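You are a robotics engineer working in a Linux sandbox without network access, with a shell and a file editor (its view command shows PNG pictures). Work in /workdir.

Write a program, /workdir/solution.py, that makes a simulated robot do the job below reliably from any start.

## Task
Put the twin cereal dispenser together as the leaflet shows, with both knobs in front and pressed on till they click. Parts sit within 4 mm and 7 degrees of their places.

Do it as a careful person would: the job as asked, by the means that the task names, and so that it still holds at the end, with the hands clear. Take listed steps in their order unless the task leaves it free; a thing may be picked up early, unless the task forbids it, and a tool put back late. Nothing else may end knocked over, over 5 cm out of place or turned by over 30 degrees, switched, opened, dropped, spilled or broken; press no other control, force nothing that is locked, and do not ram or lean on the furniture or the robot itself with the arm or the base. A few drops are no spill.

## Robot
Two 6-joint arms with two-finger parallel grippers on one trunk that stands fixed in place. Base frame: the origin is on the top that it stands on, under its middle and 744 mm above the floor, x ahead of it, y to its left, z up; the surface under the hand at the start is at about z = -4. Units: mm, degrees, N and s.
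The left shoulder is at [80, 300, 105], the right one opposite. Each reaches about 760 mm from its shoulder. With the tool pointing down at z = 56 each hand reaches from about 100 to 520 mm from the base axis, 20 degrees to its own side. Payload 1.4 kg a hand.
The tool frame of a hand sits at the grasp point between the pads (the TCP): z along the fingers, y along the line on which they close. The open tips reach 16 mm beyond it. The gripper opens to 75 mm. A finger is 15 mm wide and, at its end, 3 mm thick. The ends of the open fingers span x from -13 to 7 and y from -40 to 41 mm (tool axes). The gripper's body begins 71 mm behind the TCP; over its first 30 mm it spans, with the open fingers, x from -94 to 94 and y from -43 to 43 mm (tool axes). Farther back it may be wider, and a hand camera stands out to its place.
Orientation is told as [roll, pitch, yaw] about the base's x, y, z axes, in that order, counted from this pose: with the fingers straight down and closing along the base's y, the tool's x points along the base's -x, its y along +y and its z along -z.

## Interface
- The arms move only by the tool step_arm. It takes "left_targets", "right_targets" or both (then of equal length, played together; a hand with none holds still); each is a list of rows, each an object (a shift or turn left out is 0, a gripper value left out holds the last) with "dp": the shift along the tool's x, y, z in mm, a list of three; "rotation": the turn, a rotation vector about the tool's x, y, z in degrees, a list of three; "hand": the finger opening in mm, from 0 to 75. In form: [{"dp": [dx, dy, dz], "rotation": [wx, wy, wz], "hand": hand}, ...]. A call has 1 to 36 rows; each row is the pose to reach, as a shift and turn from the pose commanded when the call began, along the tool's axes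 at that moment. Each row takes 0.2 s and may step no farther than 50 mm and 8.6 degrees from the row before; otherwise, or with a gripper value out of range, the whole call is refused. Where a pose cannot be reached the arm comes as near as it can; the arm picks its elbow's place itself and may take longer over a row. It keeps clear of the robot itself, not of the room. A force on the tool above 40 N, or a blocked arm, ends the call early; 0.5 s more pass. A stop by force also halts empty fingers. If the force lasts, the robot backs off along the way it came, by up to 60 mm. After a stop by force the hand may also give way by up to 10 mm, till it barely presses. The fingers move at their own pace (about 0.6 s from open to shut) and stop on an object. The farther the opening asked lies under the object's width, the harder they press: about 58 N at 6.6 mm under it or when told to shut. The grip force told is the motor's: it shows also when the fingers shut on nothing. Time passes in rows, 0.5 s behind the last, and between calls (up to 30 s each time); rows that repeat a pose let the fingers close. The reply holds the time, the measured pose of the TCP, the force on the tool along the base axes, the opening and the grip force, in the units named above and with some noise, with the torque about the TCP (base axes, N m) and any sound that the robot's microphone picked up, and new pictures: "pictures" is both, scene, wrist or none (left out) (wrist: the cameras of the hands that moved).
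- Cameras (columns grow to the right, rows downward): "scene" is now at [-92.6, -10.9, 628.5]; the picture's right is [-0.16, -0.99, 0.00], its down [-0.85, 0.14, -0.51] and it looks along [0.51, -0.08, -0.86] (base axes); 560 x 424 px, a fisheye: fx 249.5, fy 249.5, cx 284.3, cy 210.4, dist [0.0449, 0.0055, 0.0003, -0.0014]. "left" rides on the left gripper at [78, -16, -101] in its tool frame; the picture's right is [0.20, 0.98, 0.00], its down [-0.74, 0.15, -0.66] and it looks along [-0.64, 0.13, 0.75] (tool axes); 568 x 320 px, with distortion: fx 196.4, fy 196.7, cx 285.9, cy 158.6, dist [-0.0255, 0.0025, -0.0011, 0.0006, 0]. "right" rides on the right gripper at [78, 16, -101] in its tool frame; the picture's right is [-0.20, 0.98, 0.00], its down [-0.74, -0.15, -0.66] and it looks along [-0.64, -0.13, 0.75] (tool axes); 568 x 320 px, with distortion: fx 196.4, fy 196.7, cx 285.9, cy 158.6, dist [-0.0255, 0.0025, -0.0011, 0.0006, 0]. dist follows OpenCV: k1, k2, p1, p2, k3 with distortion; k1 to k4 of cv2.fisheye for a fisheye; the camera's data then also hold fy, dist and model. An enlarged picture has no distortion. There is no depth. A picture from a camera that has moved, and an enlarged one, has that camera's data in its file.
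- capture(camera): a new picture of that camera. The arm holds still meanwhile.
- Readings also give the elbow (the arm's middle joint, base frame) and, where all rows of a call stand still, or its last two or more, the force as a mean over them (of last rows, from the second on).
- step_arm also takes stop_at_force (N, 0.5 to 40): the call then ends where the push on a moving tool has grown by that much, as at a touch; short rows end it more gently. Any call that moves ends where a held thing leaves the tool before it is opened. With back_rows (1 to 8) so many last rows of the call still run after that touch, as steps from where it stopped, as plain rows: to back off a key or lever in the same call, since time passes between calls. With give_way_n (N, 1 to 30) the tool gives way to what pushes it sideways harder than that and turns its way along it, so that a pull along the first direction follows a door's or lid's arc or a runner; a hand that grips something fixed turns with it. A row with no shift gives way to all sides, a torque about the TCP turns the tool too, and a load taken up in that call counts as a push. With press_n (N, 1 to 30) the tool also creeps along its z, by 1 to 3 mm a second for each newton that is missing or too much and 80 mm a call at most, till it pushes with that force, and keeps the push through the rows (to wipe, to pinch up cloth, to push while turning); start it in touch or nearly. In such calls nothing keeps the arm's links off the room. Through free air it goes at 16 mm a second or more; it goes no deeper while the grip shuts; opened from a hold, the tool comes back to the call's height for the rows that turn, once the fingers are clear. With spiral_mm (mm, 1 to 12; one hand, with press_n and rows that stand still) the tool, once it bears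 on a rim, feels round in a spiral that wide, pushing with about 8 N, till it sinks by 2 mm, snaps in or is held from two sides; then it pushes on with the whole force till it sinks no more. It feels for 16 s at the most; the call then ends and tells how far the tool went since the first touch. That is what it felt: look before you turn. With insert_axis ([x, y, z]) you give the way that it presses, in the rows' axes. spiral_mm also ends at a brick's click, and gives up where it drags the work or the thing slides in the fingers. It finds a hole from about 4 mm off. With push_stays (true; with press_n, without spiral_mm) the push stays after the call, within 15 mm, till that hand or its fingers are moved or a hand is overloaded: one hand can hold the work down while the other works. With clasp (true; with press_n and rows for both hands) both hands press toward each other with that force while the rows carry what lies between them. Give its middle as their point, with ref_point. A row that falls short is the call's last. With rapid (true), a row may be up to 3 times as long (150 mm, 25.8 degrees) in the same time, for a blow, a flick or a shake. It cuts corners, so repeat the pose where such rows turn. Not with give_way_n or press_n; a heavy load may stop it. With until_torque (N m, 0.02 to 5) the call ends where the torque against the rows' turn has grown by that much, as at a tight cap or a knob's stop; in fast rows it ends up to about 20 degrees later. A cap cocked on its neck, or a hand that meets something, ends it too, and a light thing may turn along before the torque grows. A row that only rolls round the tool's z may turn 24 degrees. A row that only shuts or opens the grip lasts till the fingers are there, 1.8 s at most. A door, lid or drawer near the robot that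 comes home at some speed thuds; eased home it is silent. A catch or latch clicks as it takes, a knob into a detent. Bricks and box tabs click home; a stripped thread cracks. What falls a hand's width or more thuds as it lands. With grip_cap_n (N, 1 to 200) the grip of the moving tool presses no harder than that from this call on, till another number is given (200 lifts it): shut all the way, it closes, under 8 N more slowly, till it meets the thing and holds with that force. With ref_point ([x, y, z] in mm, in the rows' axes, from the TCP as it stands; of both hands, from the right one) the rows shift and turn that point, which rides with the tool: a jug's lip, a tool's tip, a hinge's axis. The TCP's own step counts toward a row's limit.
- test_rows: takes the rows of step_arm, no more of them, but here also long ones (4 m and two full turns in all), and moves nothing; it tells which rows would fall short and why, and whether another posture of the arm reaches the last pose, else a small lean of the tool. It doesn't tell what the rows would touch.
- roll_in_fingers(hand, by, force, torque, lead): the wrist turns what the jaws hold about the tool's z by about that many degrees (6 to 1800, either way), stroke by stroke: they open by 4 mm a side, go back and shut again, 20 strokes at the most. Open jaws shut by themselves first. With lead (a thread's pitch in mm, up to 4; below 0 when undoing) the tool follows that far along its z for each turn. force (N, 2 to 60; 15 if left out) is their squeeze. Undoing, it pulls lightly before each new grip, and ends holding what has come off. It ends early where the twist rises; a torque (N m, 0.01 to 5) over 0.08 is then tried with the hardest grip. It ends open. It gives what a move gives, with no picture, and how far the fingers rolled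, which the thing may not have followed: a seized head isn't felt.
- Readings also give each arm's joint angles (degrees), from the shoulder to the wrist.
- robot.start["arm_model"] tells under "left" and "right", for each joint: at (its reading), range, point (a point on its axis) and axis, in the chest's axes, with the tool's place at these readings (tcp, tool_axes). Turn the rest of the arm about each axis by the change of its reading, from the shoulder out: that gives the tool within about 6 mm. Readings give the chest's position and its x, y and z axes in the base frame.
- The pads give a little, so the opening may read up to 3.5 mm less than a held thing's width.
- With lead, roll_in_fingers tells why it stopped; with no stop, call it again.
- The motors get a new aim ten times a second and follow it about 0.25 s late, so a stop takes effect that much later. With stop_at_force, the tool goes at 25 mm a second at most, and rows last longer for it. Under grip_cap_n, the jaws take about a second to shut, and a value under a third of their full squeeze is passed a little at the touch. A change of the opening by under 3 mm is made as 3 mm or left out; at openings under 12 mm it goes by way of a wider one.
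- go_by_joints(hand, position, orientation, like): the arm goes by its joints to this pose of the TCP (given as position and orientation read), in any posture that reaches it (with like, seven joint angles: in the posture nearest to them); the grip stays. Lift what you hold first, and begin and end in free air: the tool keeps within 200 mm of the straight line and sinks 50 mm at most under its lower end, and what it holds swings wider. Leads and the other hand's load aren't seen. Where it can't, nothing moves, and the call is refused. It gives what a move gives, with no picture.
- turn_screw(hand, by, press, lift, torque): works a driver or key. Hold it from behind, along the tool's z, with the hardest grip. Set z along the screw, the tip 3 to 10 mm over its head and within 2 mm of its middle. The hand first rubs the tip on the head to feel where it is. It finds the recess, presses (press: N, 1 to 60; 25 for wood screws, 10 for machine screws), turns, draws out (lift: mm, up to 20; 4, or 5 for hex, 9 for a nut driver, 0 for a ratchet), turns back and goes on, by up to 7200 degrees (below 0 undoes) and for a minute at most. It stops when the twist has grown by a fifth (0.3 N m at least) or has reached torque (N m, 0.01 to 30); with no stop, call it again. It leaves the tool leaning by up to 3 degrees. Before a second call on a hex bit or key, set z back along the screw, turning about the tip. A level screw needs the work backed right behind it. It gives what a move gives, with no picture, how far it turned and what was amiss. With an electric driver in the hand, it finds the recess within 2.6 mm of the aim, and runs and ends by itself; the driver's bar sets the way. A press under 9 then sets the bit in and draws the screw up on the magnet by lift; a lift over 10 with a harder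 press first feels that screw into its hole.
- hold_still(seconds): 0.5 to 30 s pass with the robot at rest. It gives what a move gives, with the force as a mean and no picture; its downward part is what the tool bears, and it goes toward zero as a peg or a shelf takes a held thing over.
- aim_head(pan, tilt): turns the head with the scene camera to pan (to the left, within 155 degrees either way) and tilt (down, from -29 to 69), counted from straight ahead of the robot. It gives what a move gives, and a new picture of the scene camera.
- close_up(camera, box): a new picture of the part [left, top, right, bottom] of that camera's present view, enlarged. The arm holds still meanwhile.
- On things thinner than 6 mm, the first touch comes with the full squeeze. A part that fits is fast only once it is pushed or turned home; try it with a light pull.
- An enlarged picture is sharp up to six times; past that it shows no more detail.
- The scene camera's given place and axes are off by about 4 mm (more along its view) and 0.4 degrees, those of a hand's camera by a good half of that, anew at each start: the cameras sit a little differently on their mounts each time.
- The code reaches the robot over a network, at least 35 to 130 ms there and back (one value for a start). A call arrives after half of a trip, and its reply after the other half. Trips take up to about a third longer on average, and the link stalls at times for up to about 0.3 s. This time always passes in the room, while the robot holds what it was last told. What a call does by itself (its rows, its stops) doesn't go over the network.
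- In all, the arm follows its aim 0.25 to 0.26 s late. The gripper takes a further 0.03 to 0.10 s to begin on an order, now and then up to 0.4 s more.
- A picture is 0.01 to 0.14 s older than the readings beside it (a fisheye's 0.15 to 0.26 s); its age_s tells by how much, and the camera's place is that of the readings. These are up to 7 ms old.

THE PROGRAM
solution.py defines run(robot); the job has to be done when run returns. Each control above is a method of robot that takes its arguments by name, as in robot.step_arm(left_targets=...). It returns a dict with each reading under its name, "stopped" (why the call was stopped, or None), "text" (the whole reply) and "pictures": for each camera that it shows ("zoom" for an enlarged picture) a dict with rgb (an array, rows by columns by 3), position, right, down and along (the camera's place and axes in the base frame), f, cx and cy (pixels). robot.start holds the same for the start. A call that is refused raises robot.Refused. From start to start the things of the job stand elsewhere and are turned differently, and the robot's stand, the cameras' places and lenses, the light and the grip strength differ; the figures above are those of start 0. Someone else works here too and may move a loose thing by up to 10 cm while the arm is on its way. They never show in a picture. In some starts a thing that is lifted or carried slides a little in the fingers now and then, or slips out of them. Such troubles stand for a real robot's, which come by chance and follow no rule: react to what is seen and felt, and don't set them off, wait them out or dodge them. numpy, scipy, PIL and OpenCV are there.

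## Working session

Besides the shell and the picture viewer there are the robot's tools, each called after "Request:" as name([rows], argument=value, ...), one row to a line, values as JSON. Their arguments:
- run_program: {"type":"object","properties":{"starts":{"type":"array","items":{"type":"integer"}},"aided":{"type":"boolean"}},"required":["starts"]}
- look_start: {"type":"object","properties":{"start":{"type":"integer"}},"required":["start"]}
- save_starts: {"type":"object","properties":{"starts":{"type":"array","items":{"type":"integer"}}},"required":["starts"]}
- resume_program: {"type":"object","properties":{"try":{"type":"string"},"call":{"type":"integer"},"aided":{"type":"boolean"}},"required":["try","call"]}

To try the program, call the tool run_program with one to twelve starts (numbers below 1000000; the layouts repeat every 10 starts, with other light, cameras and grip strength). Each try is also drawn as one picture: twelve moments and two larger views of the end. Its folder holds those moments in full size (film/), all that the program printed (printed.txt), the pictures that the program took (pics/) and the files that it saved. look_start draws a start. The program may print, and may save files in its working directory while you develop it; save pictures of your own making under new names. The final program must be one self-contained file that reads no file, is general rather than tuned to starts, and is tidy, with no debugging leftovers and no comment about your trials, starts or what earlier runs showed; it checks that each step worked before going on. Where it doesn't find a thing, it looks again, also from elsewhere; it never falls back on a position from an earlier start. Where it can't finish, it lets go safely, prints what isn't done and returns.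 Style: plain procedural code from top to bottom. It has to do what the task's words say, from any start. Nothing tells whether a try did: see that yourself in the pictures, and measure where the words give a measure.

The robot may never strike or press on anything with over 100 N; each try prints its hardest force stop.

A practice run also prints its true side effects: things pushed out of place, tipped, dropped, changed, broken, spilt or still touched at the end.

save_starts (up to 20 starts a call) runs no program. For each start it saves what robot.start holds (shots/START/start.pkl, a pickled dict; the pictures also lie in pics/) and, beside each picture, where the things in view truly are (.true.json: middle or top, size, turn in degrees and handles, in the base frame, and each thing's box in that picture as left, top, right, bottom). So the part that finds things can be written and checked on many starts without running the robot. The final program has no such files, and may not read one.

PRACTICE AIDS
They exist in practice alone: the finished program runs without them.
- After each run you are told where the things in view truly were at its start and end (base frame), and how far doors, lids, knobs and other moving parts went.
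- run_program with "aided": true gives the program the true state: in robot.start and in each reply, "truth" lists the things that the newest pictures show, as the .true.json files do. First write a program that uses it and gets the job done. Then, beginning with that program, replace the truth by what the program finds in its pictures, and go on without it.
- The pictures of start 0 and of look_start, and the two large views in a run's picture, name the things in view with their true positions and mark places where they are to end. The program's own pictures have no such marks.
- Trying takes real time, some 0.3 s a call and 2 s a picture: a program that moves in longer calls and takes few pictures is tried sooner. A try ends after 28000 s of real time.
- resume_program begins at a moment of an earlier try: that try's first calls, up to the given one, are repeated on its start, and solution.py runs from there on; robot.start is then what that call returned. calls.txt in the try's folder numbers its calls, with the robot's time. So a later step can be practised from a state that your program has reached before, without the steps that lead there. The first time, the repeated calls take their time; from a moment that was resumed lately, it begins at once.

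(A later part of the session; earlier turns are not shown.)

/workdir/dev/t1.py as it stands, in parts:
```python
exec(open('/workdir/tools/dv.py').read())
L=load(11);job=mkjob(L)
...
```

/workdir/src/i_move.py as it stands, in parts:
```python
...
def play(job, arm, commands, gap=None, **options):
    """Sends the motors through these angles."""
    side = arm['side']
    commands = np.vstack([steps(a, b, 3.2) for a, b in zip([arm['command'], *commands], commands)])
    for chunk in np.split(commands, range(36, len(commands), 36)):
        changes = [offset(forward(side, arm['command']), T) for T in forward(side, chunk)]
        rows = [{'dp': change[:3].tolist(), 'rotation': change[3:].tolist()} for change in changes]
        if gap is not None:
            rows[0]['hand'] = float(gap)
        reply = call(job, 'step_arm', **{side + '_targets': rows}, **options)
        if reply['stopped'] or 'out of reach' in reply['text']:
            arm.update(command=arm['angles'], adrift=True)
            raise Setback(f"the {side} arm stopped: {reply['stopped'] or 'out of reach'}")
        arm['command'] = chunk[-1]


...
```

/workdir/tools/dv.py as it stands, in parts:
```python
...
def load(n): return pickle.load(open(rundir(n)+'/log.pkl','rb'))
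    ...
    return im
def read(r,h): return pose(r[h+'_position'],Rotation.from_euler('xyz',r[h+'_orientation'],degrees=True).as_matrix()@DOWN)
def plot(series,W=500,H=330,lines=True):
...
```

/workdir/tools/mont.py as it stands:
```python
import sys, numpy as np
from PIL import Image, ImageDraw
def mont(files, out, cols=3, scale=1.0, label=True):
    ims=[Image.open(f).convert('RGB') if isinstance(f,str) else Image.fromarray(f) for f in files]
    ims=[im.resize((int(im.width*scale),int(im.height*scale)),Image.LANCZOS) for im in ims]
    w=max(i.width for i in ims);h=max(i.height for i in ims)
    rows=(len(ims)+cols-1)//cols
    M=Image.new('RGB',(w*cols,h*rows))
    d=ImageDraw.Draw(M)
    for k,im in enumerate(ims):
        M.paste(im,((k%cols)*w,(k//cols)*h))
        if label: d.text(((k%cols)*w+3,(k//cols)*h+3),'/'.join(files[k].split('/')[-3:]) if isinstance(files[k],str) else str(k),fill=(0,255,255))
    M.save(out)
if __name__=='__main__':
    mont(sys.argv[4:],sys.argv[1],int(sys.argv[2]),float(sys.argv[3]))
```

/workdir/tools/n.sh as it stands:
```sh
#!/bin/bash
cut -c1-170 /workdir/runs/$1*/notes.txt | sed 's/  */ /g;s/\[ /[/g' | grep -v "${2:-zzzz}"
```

Request:
run_program(starts=[1,2,3], aided=true)

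```text
start 1: the program ran to its end; ended at 927 s after 508 calls; force stops 0; side effects: none; picture: runs/012_start1/film.png
truly, at the start (base frame, mm): dispenser stand middle [370.0, 101.0, 51.0], turned -86.0 degrees; dispenser chute middle [172.0, 202.0, 25.0], turned -105.0 degrees; paddle wheel middle [248.0, 323.0, 15.0], turned -106.0 degrees; cereal hopper middle [398.0, 322.0, 69.0], turned -88.0 degrees; hopper lid middle [380.0, 520.0, 11.0], turned -95.0 degrees; dispenser chute middle [226.0, -50.0, 25.0], turned -79.0 degrees; paddle wheel middle [269.0, -184.0, 15.0], turned -116.0 degrees; cereal hopper middle [451.0, -122.0, 69.0], turned -84.0 degrees; hopper lid middle [517.0, -274.0, 11.0], turned -57.0 degrees; dispenser knob middle [128.0, 442.0, 11.0], turned -88.0 degrees; dispenser knob middle [393.0, -330.0, 11.0], turned -89.0 degrees; cereal dispenser leaflet middle [634.0, 403.0, 127.0], turned -87.0 degrees; oatmeal box middle [733.0, -233.0, 79.0], turned -88.0 degrees; oatmeal box middle [739.0, -383.0, 79.0], turned -88.0 degrees
truly, at the end (base frame, mm): dispenser stand middle [370.0, 101.0, 51.0], turned -86.0 degrees; dispenser chute middle [358.0, 165.0, 120.0], turned -87.0 degrees; paddle wheel middle [351.0, 164.0, 134.0], turned -87.0 degrees; cereal hopper middle [398.0, 322.0, 69.0], turned -88.0 degrees; hopper lid middle [380.0, 520.0, 11.0], turned -95.0 degrees; dispenser chute middle [367.0, 37.0, 120.0], turned -87.0 degrees; paddle wheel middle [360.0, 38.0, 134.0], turned -87.0 degrees; cereal hopper middle [451.0, -122.0, 69.0], turned -84.0 degrees; hopper lid middle [517.0, -274.0, 11.0], turned -57.0 degrees; dispenser knob middle [128.0, 442.0, 11.0], turned -88.0 degrees; dispenser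 knob middle [393.0, -330.0, 11.0], turned -89.0 degrees
Trying again: the left arm stopped: out of reach.
Trying again: the left arm stopped: out of reach.
Trying again: the left arm stopped: out of reach.
Trying again: the left arm stopped: out of reach.
Trying again: the left arm stopped: out of reach.
Trying again: the left arm stopped: out of reach.
Trying again: the left arm stopped: out of reach.
Trying again: the left arm stopped: out of reach.
Trying again: the left arm stopped: out of reach.
Trying again: the left arm stopped: out of reach.
Trying again: the left arm stopped: out of reach.
Trying again: the left arm stopped: out of reach.
Not done: the knobs, hoppers, lids, as a knob could not be seated.
267 449s SETBACK the left arm stopped: out of reach
288 488s SETBACK the left arm stopped: out of reach
310 533s SETBACK the left arm stopped: out of reach
330 572s SETBACK the left arm stopped: out of reach
351 611s SETBACK the left arm stopped: out of reach
372 654s SETBACK the left arm stopped: out of reach
394 700s SETBACK the left arm stopped: out of reach
416 743s SETBACK the left arm stopped: out of reach
437 783s SETBACK the left arm stopped: out of reach
458 826s SETBACK the left arm stopped: out of reach
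478 865s SETBACK the left arm stopped: out of reach
499 904s SETBACK the left arm stopped: out of reach
503 911s SETBACK final a knob could not be seated
508 927s real 880 cpu 69

start 2: the program ran to its end; ended at 357 s after 236 calls; force stops 0; side effects: none; picture: runs/012_start2/film.png
truly, at the start (base frame, mm): dispenser stand middle [383.0, 61.0, 53.0], turned -96.0 degrees; dispenser chute middle [233.0, 219.0, 28.0], turned -79.0 degrees; paddle wheel middle [359.0, 329.0, 18.0], turned -69.0 degrees; cereal hopper middle [528.0, 256.0, 72.0], turned -116.0 degrees; hopper lid middle [548.0, 442.0, 13.0], turned -130.0 degrees; dispenser chute middle [189.0, -77.0, 28.0], turned -110.0 degrees; paddle wheel middle [154.0, -149.0, 18.0], turned -103.0 degrees; cereal hopper middle [363.0, -174.0, 72.0], turned -116.0 degrees; hopper lid middle [314.0, -322.0, 13.0], turned -101.0 degrees; dispenser knob middle [350.0, 422.0, 13.0], turned -102.0 degrees; dispenser knob middle [114.0, -204.0, 13.0], turned -94.0 degrees; oatmeal box middle [637.0, -375.0, 82.0], turned -105.0 degrees; oatmeal box middle [598.0, -520.0, 82.0], turned -105.0 degrees; cereal dispenser leaflet middle [741.0, 307.0, 129.0], turned -102.0 degrees
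truly, at the end (base frame, mm): dispenser stand middle [383.0, 61.0, 53.0], turned -96.0 degrees; dispenser chute middle [382.0, 126.0, 123.0], turned -96.0 degrees; paddle wheel middle [359.0, 329.0, 18.0], turned -69.0 degrees; cereal hopper middle [528.0, 256.0, 72.0], turned -116.0 degrees; hopper lid middle [548.0, 442.0, 13.0], turned -130.0 degrees; dispenser chute middle [243.0, -107.0, 26.0], turned 84.0 degrees; paddle wheel middle [154.0, -149.0, 18.0], turned -103.0 degrees; cereal hopper middle [363.0, -174.0, 72.0], turned -116.0 degrees; hopper lid middle [314.0, -322.0, 13.0], turned -101.0 degrees; dispenser knob middle [350.0, 422.0, 13.0], turned -102.0 degrees; dispenser knob middle [114.0, -204.0, 13.0], turned -94.0 degrees
Trying again: the left arm stopped: stopped in row 10 (left hand): the held thing left the tool; the commanded pose is now the measured one.
Trying again: no loose chute is to be seen.
Trying again: the right arm stopped: stopped in row 35 (right hand): the arm was blocked (forearm on something outside); the commanded pose is now the measured one.
Not done: the chutes, wheels, knobs, hoppers, lids, as the right arm does not reach far enough.
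The right hand is not clear: the right arm does not reach far enough.
The right hand is not clear: the right arm stopped: stopped in row 3 (right hand): the arm was blocked (forearm on something outside); the commanded pose is now the measured one.
142 246s SETBACK the left arm stopped: stopped in row 10 (left hand): the held thing left the tool; the commanded pose is now the measured one
206 330s SETBACK no loose chute is to be seen
229 347s SETBACK the right arm stopped: stopped in row 35 (right hand): the arm was blocked (forearm on something outside); the commanded pose is now the measured one
232 351s SETBACK final the right arm does not reach far enough
236 356s real 412 cpu 63

start 3: the program ran to its end; ended at 100 s after 42 calls; force stops 0; side effects: none; picture: runs/012_start3/film.png
truly, at the start (base frame, mm): dispenser stand middle [412.0, 86.0, 51.0], turned -93.0 degrees; dispenser chute middle [219.0, 258.0, 25.0], turned -70.0 degrees; paddle wheel middle [206.0, 374.0, 15.0], turned -62.0 degrees; cereal hopper middle [428.0, 330.0, 69.0], turned -82.0 degrees; hopper lid middle [411.0, 514.0, 11.0], turned -100.0 degrees; dispenser chute middle [185.0, -42.0, 25.0], turned -92.0 degrees; paddle wheel middle [247.0, -131.0, 15.0], turned -61.0 degrees; cereal hopper middle [390.0, -141.0, 69.0], turned -97.0 degrees; hopper lid middle [440.0, -295.0, 11.0], turned -115.0 degrees; dispenser knob middle [315.0, 370.0, 11.0], turned -84.0 degrees; dispenser knob middle [319.0, -311.0, 11.0], turned -67.0 degrees; oatmeal box middle [704.0, -270.0, 79.0], turned -91.0 degrees; oatmeal box middle [702.0, -420.0, 79.0], turned -91.0 degrees; cereal dispenser leaflet middle [657.0, 467.0, 127.0], turned -94.0 degrees
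truly, at the end (base frame, mm): dispenser stand middle [412.0, 86.0, 51.0], turned -93.0 degrees; dispenser chute middle [219.0, 258.0, 25.0], turned -70.0 degrees; paddle wheel middle [206.0, 374.0, 15.0], turned -62.0 degrees; cereal hopper middle [428.0, 330.0, 69.0], turned -82.0 degrees; hopper lid middle [411.0, 514.0, 11.0], turned -100.0 degrees; dispenser chute middle [185.0, -42.0, 25.0], turned -92.0 degrees; paddle wheel middle [247.0, -131.0, 15.0], turned -61.0 degrees; cereal hopper middle [390.0, -141.0, 69.0], turned -97.0 degrees; hopper lid middle [440.0, -295.0, 11.0], turned -115.0 degrees; dispenser knob middle [315.0, 370.0, 11.0], turned -84.0 degrees; dispenser knob middle [319.0, -311.0, 11.0], turned -67.0 degrees
Not done: the chutes, wheels, knobs, hoppers, lids, as the right arm stopped: stopped in row 16 (right hand): the arm was blocked (forearm on something outside); the commanded pose is now the measured one.
The right hand is not clear: the right arm does not reach far enough.
The right hand is not clear: there is no free way for the right arm.
39 96s SETBACK final the right arm stopped: stopped in row 16 (right hand): the arm was blocked (forearm on something outside); the commanded pose is now the measured one
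42 100s real 118 cpu 35
```

```bash
cd /workdir; tools/n.sh 012_start3 'glide\|best_fit'; python3 - <<'E'
exec(open('tools/dv.py').read())
for r,ns in (((12,3),(37,38,39,40)),((12,2),(228,229,230,231)),((12,1),(267,))):
  L=load(r)
  for n,c,k,rep,st in L['log']:
    if n in ns:
        h='left' if 'left_targets' in k else 'right'
        print(r,n,c,len(k.get(h+'_targets',[])),st[h]['command'],st[h]['angles'],rep.get(h+'_joint angles'),rep.get(h+'_position'),rep.get(h+'_elbow'));print('   ',rep['text'][:330].replace('\n',' | ') if rep['stopped'] or 'reach' in rep['text'] else '')
E
```

```text
24 22s camfit [0.63 0.64 0.65 0.68 0.62 0.67 0.66 0.67 0.68 0.45 0.51] [-0. -0. 1.94 0.34 0.04 -0.16]
24 22s camfit [0.64 0.64 0.65 0.68 0.62 0.67 0.66 0.67 0.67 0.45 0.53] [0. 0. 0.39 0.04 0. -0.01]
24 22s camfit [0.64 0.64 0.65 0.69 0.62 0.67 0.66 0.66 0.67 0.46 0.53] [0. 0. 0.06 0. -0. -0. ]
24 22s camfit [0.64 0.64 0.65 0.69 0.62 0.67 0.66 0.66 0.67 0.46 0.53] [0. 0. 0.01 0. -0. 0. ]
26 52s camfit [0.84 0.8 ] [-0.09 0.52 -1.25 -0.03 -0.02 -0.05]
27 52s measure stand True 0.56 d [0. 0. 0. 0. 0. 0.] l[-0.8 1.3 -6.4 -1.5 0.3 2. ]
27 52s measure stand True 0.56 d [0. 0. 0. 0. 0. 0.] l[0. -0. 0. -0. -0. -0.]
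29 58s camfit [0.78 0.78] [0.02 -0.05 -0.02 -0.03 -0.01 -0.03]
30 58s measure stand True 0.51 d [0. 0. 0. 0. 0. 0.] l[-1.4 -0.7 1. 0.3 -0.3 0.2]
30 58s measure stand True 0.51 d [0. 0. 0. 0. 0. 0.] l[0. 0. 0. 0. -0. 0.]
33 73s camfit [0.76 0.81] [0.84 1.96 -4.31 -0.04 0.07 0.1 ]
34 73s measure stand True 0.54 d [0. 0. 0. 0. 0. 0.] r[-0.9 6.7 -7.5 -1.4 -1.9 0.2]
34 73s measure stand True 0.54 d [0. 0. 0. 0. 0. 0.] r[0. -0. -0. -0. 0. 0.]
36 82s camfit [0.8 0.84] [-0.07 0.02 -0.1 -0.02 0.03 0.06]
37 82s measure stand True 0.58 d [0. 0. 0. 0. 0. 0.] r[2.1 1.1 -1.9 0.1 0.1 -0.6]
37 82s measure stand True 0.58 d [0. 0. 0. 0. 0. 0.] r[0. -0. 0. -0. -0. -0.]
39 96s REPLY step_arm stopped in row 16 (right hand): the arm was blocked (forearm on something outside); the commanded pose is now the measured one {}
39 96s SETBACK final the right arm stopped: stopped in row 16 (right hand): the arm was blocked (forearm on something outside); the commanded pose is now the measured one
42 100s gap 75 75.00
42 100s real 118 cpu 35
(12, 3) 37 capture 0 [ 54.76 -20.54 131.07  22.40   3.56   1.80] [ 54.84 -20.05 130.56  22.98   3.62   1.82] None None None
    
(12, 3) 38 step_arm 36 [ 54.76 -20.54 131.07  22.40   3.56   1.80] [-154.00  -17.15   84.20  237.06   15.12 -153.65] [25.9, -53.9, 0.0, 78.9, 31.0, 74.8, 26.3] [93.7, -214.3, 604.1] [-114.0, -385.0, 260.9]
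    
(12, 3) 39 step_arm 36 [ 27.26 -54.16  78.18  30.81 -14.93  26.14] [-140.67   -4.55   87.06  243.11   26.63 -123.73] [39.4, -67.1, 0.0, 78.4, 23.1, 63.3, 56.3] [-83.4, -278.8, 616.1] [-113.0, -442.1, 208.1]
    time: 95.6 | left_position: [281.8, 300.0, 438.8] | left_orientation: [-9.2, -82.0, 8.4] | left_wrist_force: [0.3, 0.0, -0.3] | left_wrist_torque: [0.01, 0.03, 0.02] | left_finger_gap: 75.0 | left_grip_force: 0.1 | left_joint angles: [-3.0, -40.4, 0.0, 88.1, 50.2, 86.1, 0.7] | left_elbow: [-90.9, 291.9, 306.2] | right_position: [-83.4, -278.8, 61
(12, 3) 40 hold_still 0 [-140.67   -4.55   87.06  243.11   26.63 -123.73] [-140.64   -4.67   87.15  243.02   26.69 -123.76] [39.3, -67.1, 0.0, 78.5, 23.1, 63.3, 56.3] [-82.8, -278.2, 615.8] [-113.1, -440.9, 208.1]
    
(12, 2) 228 close_up 0 [ -0.81 -39.70  88.16  49.63  -2.26   2.13] [ -2.92 -38.13  87.69  50.35  -4.21   2.20] None None None
    
(12, 2) 229 step_arm 36 [ -0.81 -39.70  88.16  49.63  -2.26   2.13] [ 18.13 -56.84 111.17  67.95 -11.84 -57.55] [18.5, -56.9, 0.0, 111.2, 67.9, 78.5, -57.4] [210.0, -253.2, 290.5] [-130.8, -364.0, 249.0]
    time: 346.7 | left_position: [278.8, 304.0, 441.9] | left_orientation: [-5.7, -82.5, 6.9] | left_wrist_force: [-0.2, 1.2, 0.1] | left_wrist_torque: [0.0, 0.02, -0.01] | left_finger_gap: 75.0 | left_grip_force: 0.1 | left_joint angles: [-1.1, -40.6, 0.0, 87.5, 50.5, 90.1, 0.7] | left_elbow: [-92.1, 296.9, 305.0] | right_position: [210.0, -253.2, 2
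(12, 2) 230 hold_still 0 [ 18.13 -56.84 111.17  67.95 -11.84 -57.55] [ 17.79 -56.57 111.19  67.99 -13.75 -57.75] [18.2, -56.6, 0.0, 111.3, 67.9, 76.6, -57.5] [209.4, -248.5, 289.7] [-130.1, -362.0, 250.0]
    
(12, 2) 231 hold_still 0 [ 18.13 -56.84 111.17  67.95 -11.84 -57.55] [ 17.79 -56.57 111.19  67.99 -13.75 -57.75] [18.2, -56.6, 0.0, 111.3, 67.9, 76.6, -57.5] [209.4, -248.5, 289.7] [-130.1, -362.0, 250.0]
    
(12, 1) 267 step_arm 11 [ 93.44 -24.71 147.35  63.58  42.29  90.22] [ 92.22 -24.35 150.02  58.11  43.01  88.11] [-92.2, -24.3, 0.0, 150.0, 58.1, 47.0, -88.1] [136.3, 431.9, 26.3] [63.0, 212.0, 345.9]
    time: 448.8 | left_position: [136.3, 431.9, 26.3] | left_orientation: [-6.9, -42.7, 8.3] | left_wrist_force: [-0.1, 1.0, 2.5] | left_wrist_torque: [-0.12, 0.16, 0.01] | left_finger_gap: 55.5 | left_grip_force: 0.1 | left_joint angles: [-92.2, -24.3, 0.0, 150.0, 58.1, 47.0, -88.1] | left_elbow: [63.0, 212.0, 345.9] | left hand out of reach, approa
```

View /workdir/runs/012_start3/film.png

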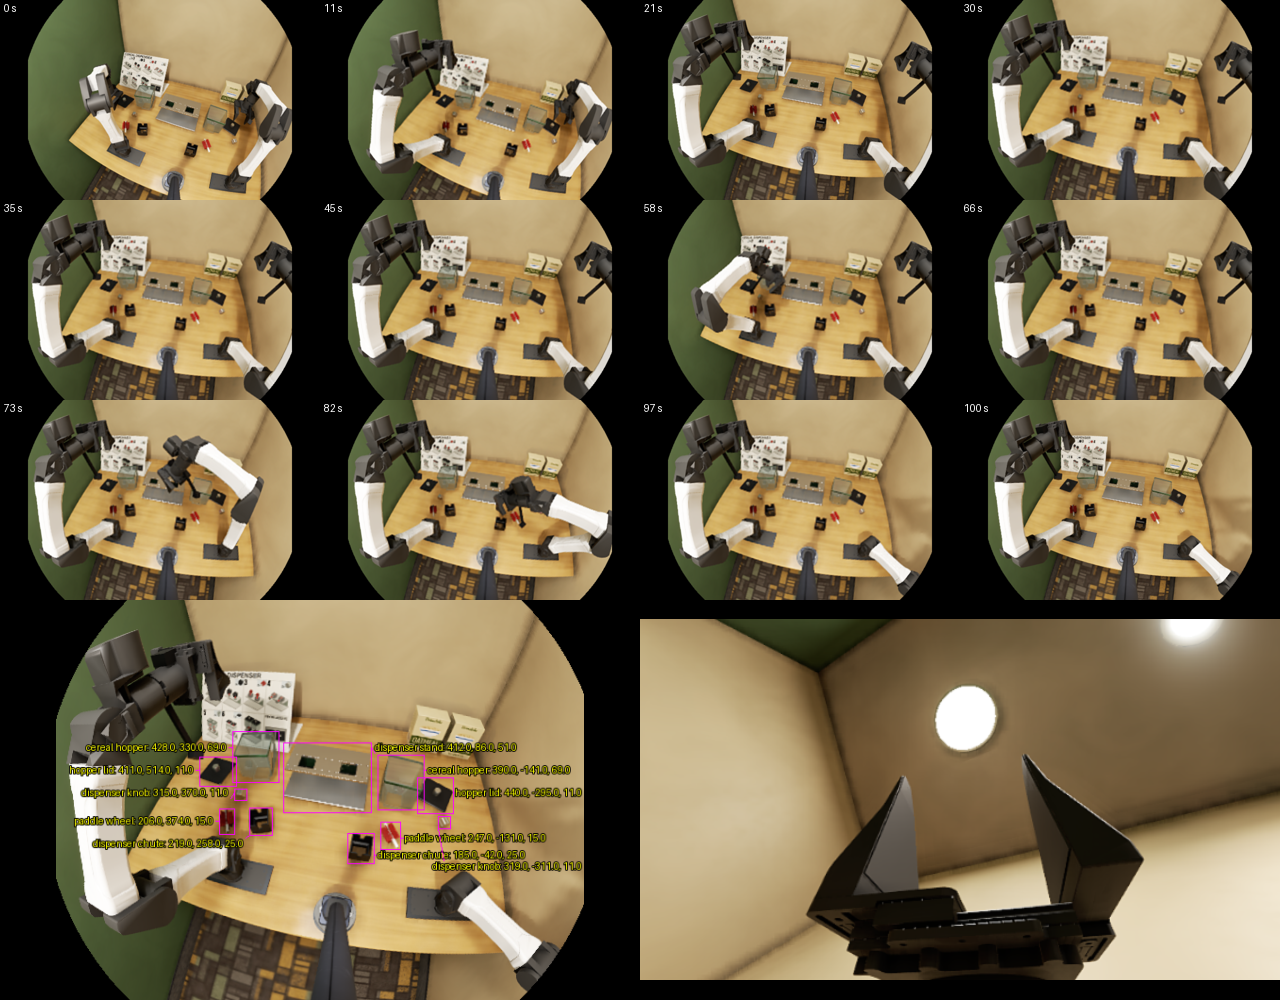

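```bash
cd /workdir && cat > solution.py <<'E'
def run(robot):
    for pan in (-150,-90,90,150):
        robot.aim_head(pan=pan,tilt=45)
E
python3 - <<'E'
exec(open('tools/dv.py').read())
L=load((12,1))
print([l for l in L['log'][266][3]['text'].split('\n') if 'reach' in l])
for r,n in (((12,2),229),((12,2),236),((12,3),39),((12,2),142)):
    print([l for l in load(r)['log'][n-1][3]['text'].split('\n') if not l.startswith(('left_','chest','head'))])
E
```

```text
["left hand out of reach, approached as far as the arm can: row 11 (row 11: the arm would meet the robot's body; short by 6.0 mm and 0.0 degrees)"]
['time: 346.7', 'right_position: [210.0, -253.2, 290.5]', 'right_orientation: [-51.4, -33.1, 98.5]', 'right_wrist_force: [1.5, -3.3, -0.3]', 'right_wrist_torque: [-0.02, -0.04, 0.0]', 'right_finger_gap: 75.0', 'right_grip_force: 0.0', 'right_joint angles: [18.5, -56.9, 0.0, 111.2, 67.9, 78.5, -57.4]', 'right_elbow: [-130.8, -364.0, 249.0]', "right joints allow a turn about the tool's z of: [90.0, -100.0]", 'the right forearm leant on something, up to 50 N', 'hardest press of base, trunk or arm so far: 50 N', 'stops so far: 1', 'stopped in row 35 (right hand): the arm was blocked (forearm on something outside); the commanded pose is now the measured one']
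['time: 356.5', 'right_position: [211.9, -261.2, 285.7]', 'right_orientation: [-50.3, -32.5, 94.7]', 'right_wrist_force: [0.3, -1.3, 0.5]', 'right_wrist_torque: [0.02, -0.04, -0.01]', 'right_finger_gap: 75.0', 'right_grip_force: 0.0', 'right_joint angles: [18.3, -56.8, 0.0, 111.8, 68.0, 81.3, -56.0]', 'right_elbow: [-131.0, -363.0, 249.8]', "right joints allow a turn about the tool's z of: [90.0, -60.0]", 'the right forearm leant on something, up to 46 N', 'hardest press of base, trunk or arm so far: 50 N', 'stops so far: 2', 'stopped in row 3 (right hand): the arm was blocked (forearm on something outside); the commanded pose is now the measured one']
['time: 95.6', 'right_position: [-83.4, -278.8, 616.1]', 'right_orientation: [160.3, -38.4, -69.1]', 'right_wrist_force: [-0.9, 1.5, 1.6]', 'right_wrist_torque: [-0.03, -0.02, 0.04]', 'right_finger_gap: 75.0', 'right_grip_force: 0.0', 'right_joint angles: [39.4, -67.1, 0.0, 78.4, 23.1, 63.3, 56.3]', 'right_elbow: [-113.0, -442.1, 208.1]', "right joints allow a turn about the tool's z of: [60.0, -190.0]", 'the right forearm leant on something, up to 45 N', 'hardest press of base, trunk or arm so far: 45 N', 'stops so far: 1', 'stopped in row 16 (right hand): the arm was blocked (forearm on something outside); the commanded pose is now the measured one']
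['time: 246.1', 'right_position: [291.2, -300.4, 433.3]', 'right_orientation: [13.1, -80.2, -12.4]', 'right_wrist_force: [1.3, 0.1, -1.0]', 'right_wrist_torque: [0.02, -0.04, -0.03]', 'right_finger_gap: 75.0', 'right_grip_force: 0.1', 'right_joint angles: [-3.3, -38.6, 0.0, 87.9, 50.3, 86.0, 1.6]', 'right_elbow: [-85.1, -292.0, 311.0]', "left joints allow a turn about the tool's z of: [170.0, -80.0]", 'heard: thud', 'stopped in row 10 (left hand): the held thing left the tool; the commanded pose is now the measured one']
```

Request:
run_program(starts=[2,3,4,5,8,9], aided=true)

```text
start 2: the program ran to its end; ended at 9 s after 4 calls; force stops 0; side effects: none; picture: runs/013_start2/film.png
truly, at the start (base frame, mm): dispenser stand middle [383.0, 61.0, 53.0], turned -96.0 degrees; dispenser chute middle [233.0, 219.0, 28.0], turned -79.0 degrees; paddle wheel middle [359.0, 329.0, 18.0], turned -69.0 degrees; cereal hopper middle [528.0, 256.0, 72.0], turned -116.0 degrees; hopper lid middle [548.0, 442.0, 13.0], turned -130.0 degrees; dispenser chute middle [189.0, -77.0, 28.0], turned -110.0 degrees; paddle wheel middle [154.0, -149.0, 18.0], turned -103.0 degrees; cereal hopper middle [363.0, -174.0, 72.0], turned -116.0 degrees; hopper lid middle [314.0, -322.0, 13.0], turned -101.0 degrees; dispenser knob middle [350.0, 422.0, 13.0], turned -102.0 degrees; dispenser knob middle [114.0, -204.0, 13.0], turned -94.0 degrees; oatmeal box middle [637.0, -375.0, 82.0], turned -105.0 degrees; oatmeal box middle [598.0, -520.0, 82.0], turned -105.0 degrees; cereal dispenser leaflet middle [741.0, 307.0, 129.0], turned -102.0 degrees
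truly, at the end (base frame, mm): dispenser stand middle [383.0, 61.0, 53.0], turned -96.0 degrees; paddle wheel middle [359.0, 329.0, 18.0], turned -69.0 degrees; cereal hopper middle [528.0, 256.0, 72.0], turned -116.0 degrees; hopper lid middle [548.0, 442.0, 13.0], turned -130.0 degrees; cereal hopper middle [363.0, -174.0, 72.0], turned -116.0 degrees; hopper lid middle [314.0, -322.0, 13.0], turned -101.0 degrees; dispenser knob middle [350.0, 422.0, 13.0], turned -102.0 degrees; oatmeal box middle [637.0, -375.0, 82.0], turned -105.0 degrees; oatmeal box middle [598.0, -520.0, 82.0], turned -105.0 degrees; cereal dispenser leaflet middle [741.0, 307.0, 129.0], turned -102.0 degrees

start 3: the program ran to its end; ended at 10 s after 4 calls; force stops 0; side effects: none; picture: runs/013_start3/film.png
truly, at the start (base frame, mm): dispenser stand middle [412.0, 86.0, 51.0], turned -93.0 degrees; dispenser chute middle [219.0, 258.0, 25.0], turned -70.0 degrees; paddle wheel middle [206.0, 374.0, 15.0], turned -62.0 degrees; cereal hopper middle [428.0, 330.0, 69.0], turned -82.0 degrees; hopper lid middle [411.0, 514.0, 11.0], turned -100.0 degrees; dispenser chute middle [185.0, -42.0, 25.0], turned -92.0 degrees; paddle wheel middle [247.0, -131.0, 15.0], turned -61.0 degrees; cereal hopper middle [390.0, -141.0, 69.0], turned -97.0 degrees; hopper lid middle [440.0, -295.0, 11.0], turned -115.0 degrees; dispenser knob middle [315.0, 370.0, 11.0], turned -84.0 degrees; dispenser knob middle [319.0, -311.0, 11.0], turned -67.0 degrees; oatmeal box middle [704.0, -270.0, 79.0], turned -91.0 degrees; oatmeal box middle [702.0, -420.0, 79.0], turned -91.0 degrees; cereal dispenser leaflet middle [657.0, 467.0, 127.0], turned -94.0 degrees
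truly, at the end (base frame, mm): dispenser stand middle [412.0, 86.0, 51.0], turned -93.0 degrees; dispenser chute middle [219.0, 258.0, 25.0], turned -70.0 degrees; paddle wheel middle [206.0, 374.0, 15.0], turned -62.0 degrees; cereal hopper middle [428.0, 330.0, 69.0], turned -82.0 degrees; hopper lid middle [411.0, 514.0, 11.0], turned -100.0 degrees; cereal hopper middle [390.0, -141.0, 69.0], turned -97.0 degrees; hopper lid middle [440.0, -295.0, 11.0], turned -115.0 degrees; dispenser knob middle [315.0, 370.0, 11.0], turned -84.0 degrees; dispenser knob middle [319.0, -311.0, 11.0], turned -67.0 degrees; oatmeal box middle [704.0, -270.0, 79.0], turned -91.0 degrees; oatmeal box middle [702.0, -420.0, 79.0], turned -91.0 degrees; cereal dispenser leaflet middle [657.0, 467.0, 127.0], turned -94.0 degrees

start 4: the program ran to its end; ended at 9 s after 4 calls; force stops 0; side effects: none; picture: runs/013_start4/film.png
truly, at the start (base frame, mm): dispenser stand middle [438.0, 32.0, 52.0], turned -91.0 degrees; dispenser chute middle [211.0, 148.0, 26.0], turned -128.0 degrees; paddle wheel middle [272.0, 330.0, 16.0], turned -118.0 degrees; cereal hopper middle [457.0, 271.0, 70.0], turned -114.0 degrees; hopper lid middle [463.0, 454.0, 12.0], turned -111.0 degrees; dispenser chute middle [222.0, -148.0, 26.0], turned -91.0 degrees; paddle wheel middle [314.0, -182.0, 16.0], turned -109.0 degrees; cereal hopper middle [495.0, -210.0, 70.0], turned -111.0 degrees; hopper lid middle [328.0, -330.0, 12.0], turned -102.0 degrees; dispenser knob middle [314.0, 418.0, 12.0], turned -123.0 degrees; dispenser knob middle [203.0, -323.0, 12.0], turned -82.0 degrees; oatmeal box middle [646.0, -375.0, 80.0], turned -102.0 degrees; oatmeal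 box middle [616.0, -522.0, 80.0], turned -102.0 degrees; cereal dispenser leaflet middle [678.0, 383.0, 128.0], turned -104.0 degrees
truly, at the end (base frame, mm): dispenser stand middle [438.0, 32.0, 52.0], turned -91.0 degrees; dispenser chute middle [211.0, 148.0, 26.0], turned -128.0 degrees; paddle wheel middle [272.0, 330.0, 16.0], turned -118.0 degrees; cereal hopper middle [457.0, 271.0, 70.0], turned -114.0 degrees; hopper lid middle [463.0, 454.0, 12.0], turned -111.0 degrees; paddle wheel middle [314.0, -182.0, 16.0], turned -109.0 degrees; cereal hopper middle [495.0, -210.0, 70.0], turned -111.0 degrees; hopper lid middle [328.0, -330.0, 12.0], turned -102.0 degrees; dispenser knob middle [314.0, 418.0, 12.0], turned -123.0 degrees; oatmeal box middle [646.0, -375.0, 80.0], turned -102.0 degrees; oatmeal box middle [616.0, -522.0, 80.0], turned -102.0 degrees; cereal dispenser leaflet middle [678.0, 383.0, 128.0], turned -104.0 degrees

start 5: the program ran to its end; ended at 10 s after 4 calls; force stops 0; side effects: none; picture: runs/013_start5/film.png
truly, at the start (base frame, mm): dispenser stand middle [399.0, 96.0, 51.0], turned -77.0 degrees; dispenser chute middle [170.0, 224.0, 26.0], turned -108.0 degrees; paddle wheel middle [203.0, 334.0, 16.0], turned -88.0 degrees; cereal hopper middle [390.0, 318.0, 70.0], turned -73.0 degrees; hopper lid middle [359.0, 466.0, 11.0], turned -59.0 degrees; dispenser chute middle [246.0, -1.0, 26.0], turned -104.0 degrees; paddle wheel middle [243.0, -167.0, 16.0], turned -64.0 degrees; cereal hopper middle [450.0, -134.0, 70.0], turned -77.0 degrees; hopper lid middle [529.0, -263.0, 11.0], turned -74.0 degrees; dispenser knob middle [182.0, 461.0, 11.0], turned -92.0 degrees; dispenser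 knob middle [265.0, -244.0, 11.0], turned -79.0 degrees; cereal dispenser leaflet middle [580.0, 472.0, 128.0], turned -77.0 degrees; oatmeal box middle [763.0, -218.0, 80.0], turned -81.0 degrees; oatmeal box middle [787.0, -366.0, 80.0], turned -81.0 degrees
truly, at the end (base frame, mm): dispenser stand middle [399.0, 96.0, 51.0], turned -77.0 degrees; dispenser chute middle [170.0, 224.0, 26.0], turned -108.0 degrees; paddle wheel middle [203.0, 334.0, 16.0], turned -88.0 degrees; cereal hopper middle [390.0, 318.0, 70.0], turned -73.0 degrees; hopper lid middle [359.0, 466.0, 11.0], turned -59.0 degrees; cereal hopper middle [450.0, -134.0, 70.0], turned -77.0 degrees; hopper lid middle [529.0, -263.0, 11.0], turned -74.0 degrees; dispenser knob middle [182.0, 461.0, 11.0], turned -92.0 degrees; cereal dispenser leaflet middle [580.0, 472.0, 128.0], turned -77.0 degrees; oatmeal box middle [763.0, -218.0, 80.0], turned -81.0 degrees; oatmeal box middle [787.0, -366.0, 80.0], turned -81.0 degrees

start 8: the program ran to its end; ended at 9 s after 4 calls; force stops 0; side effects: none; picture: runs/013_start8/film.png
truly, at the start (base frame, mm): dispenser stand middle [380.0, 36.0, 55.0], turned -100.0 degrees; dispenser chute middle [357.0, 251.0, 30.0], turned -123.0 degrees; paddle wheel middle [225.0, 333.0, 19.0], turned -94.0 degrees; cereal hopper middle [497.0, 258.0, 74.0], turned -111.0 degrees; hopper lid middle [533.0, 425.0, 15.0], turned -94.0 degrees; dispenser chute middle [323.0, -166.0, 30.0], turned -121.0 degrees; paddle wheel middle [138.0, -113.0, 19.0], turned -115.0 degrees; cereal hopper middle [463.0, -211.0, 74.0], turned -108.0 degrees; hopper lid middle [286.0, -360.0, 15.0], turned -132.0 degrees; dispenser knob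 middle [425.0, 466.0, 15.0], turned -68.0 degrees; dispenser knob middle [233.0, -224.0, 15.0], turned -77.0 degrees; oatmeal box middle [623.0, -393.0, 84.0], turned -105.0 degrees; oatmeal box middle [584.0, -538.0, 84.0], turned -105.0 degrees
truly, at the end (base frame, mm): dispenser stand middle [380.0, 36.0, 55.0], turned -100.0 degrees; dispenser chute middle [357.0, 251.0, 30.0], turned -123.0 degrees; paddle wheel middle [225.0, 333.0, 19.0], turned -94.0 degrees; cereal hopper middle [497.0, 258.0, 74.0], turned -111.0 degrees; hopper lid middle [533.0, 425.0, 15.0], turned -94.0 degrees; dispenser chute middle [323.0, -166.0, 30.0], turned -121.0 degrees; cereal hopper middle [463.0, -211.0, 74.0], turned -108.0 degrees; hopper lid middle [286.0, -360.0, 15.0], turned -132.0 degrees; dispenser knob middle [425.0, 466.0, 15.0], turned -68.0 degrees; dispenser knob middle [233.0, -224.0, 15.0], turned -77.0 degrees; oatmeal box middle [623.0, -393.0, 84.0], turned -105.0 degrees; oatmeal box middle [584.0, -538.0, 84.0], turned -105.0 degrees

start 9: the program ran to its end; ended at 10 s after 4 calls; force stops 0; side effects: none; picture: runs/013_start9/film.png
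truly, at the start (base frame, mm): dispenser stand middle [391.0, 188.0, 56.0], turned -86.0 degrees; dispenser chute middle [161.0, 310.0, 30.0], turned -84.0 degrees; paddle wheel middle [223.0, 415.0, 20.0], turned -69.0 degrees; cereal hopper middle [377.0, 408.0, 74.0], turned -78.0 degrees; hopper lid middle [364.0, 608.0, 16.0], turned -128.0 degrees; dispenser chute middle [127.0, 39.0, 30.0], turned -61.0 degrees; paddle wheel middle [192.0, -97.0, 20.0], turned -89.0 degrees; cereal hopper middle [387.0, -34.0, 74.0], turned -85.0 degrees; hopper lid middle [365.0, -169.0, 16.0], turned -91.0 degrees; dispenser knob middle [188.0, 527.0, 16.0], turned -56.0 degrees; dispenser knob middle [266.0, -185.0, 16.0], turned -67.0 degrees; oatmeal box middle [694.0, -302.0, 84.0], turned -87.0 degrees; oatmeal box middle [685.0, -152.0, 84.0], turned -87.0 degrees; cereal dispenser leaflet middle [589.0, 461.0, 132.0], turned -81.0 degrees
truly, at the end (base frame, mm): dispenser stand middle [391.0, 188.0, 56.0], turned -86.0 degrees; dispenser chute middle [161.0, 310.0, 30.0], turned -84.0 degrees; paddle wheel middle [223.0, 415.0, 20.0], turned -69.0 degrees; cereal hopper middle [377.0, 408.0, 74.0], turned -78.0 degrees; hopper lid middle [364.0, 608.0, 16.0], turned -128.0 degrees; cereal hopper middle [387.0, -34.0, 74.0], turned -85.0 degrees; hopper lid middle [365.0, -169.0, 16.0], turned -91.0 degrees; dispenser knob middle [188.0, 527.0, 16.0], turned -56.0 degrees; oatmeal box middle [694.0, -302.0, 84.0], turned -87.0 degrees; oatmeal box middle [685.0, -152.0, 84.0], turned -87.0 degrees; cereal dispenser leaflet middle [589.0, 461.0, 132.0], turned -81.0 degrees
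```

```bash
cd /workdir && python3 - <<'E'
exec(open('tools/dv.py').read())
ims=[]
for s in (2,3,9):
    for f in sorted(glob.glob(f'runs/013_start{s}/pics/*_scene.png'))[1:]:
        ims.append(cv2.resize(np.array(Image.open(f).convert('RGB')),None,fx=.7,fy=.7,interpolation=cv2.INTER_AREA))
mont(ims,'v/a.png',4)
E
```

```text
(no output)
```

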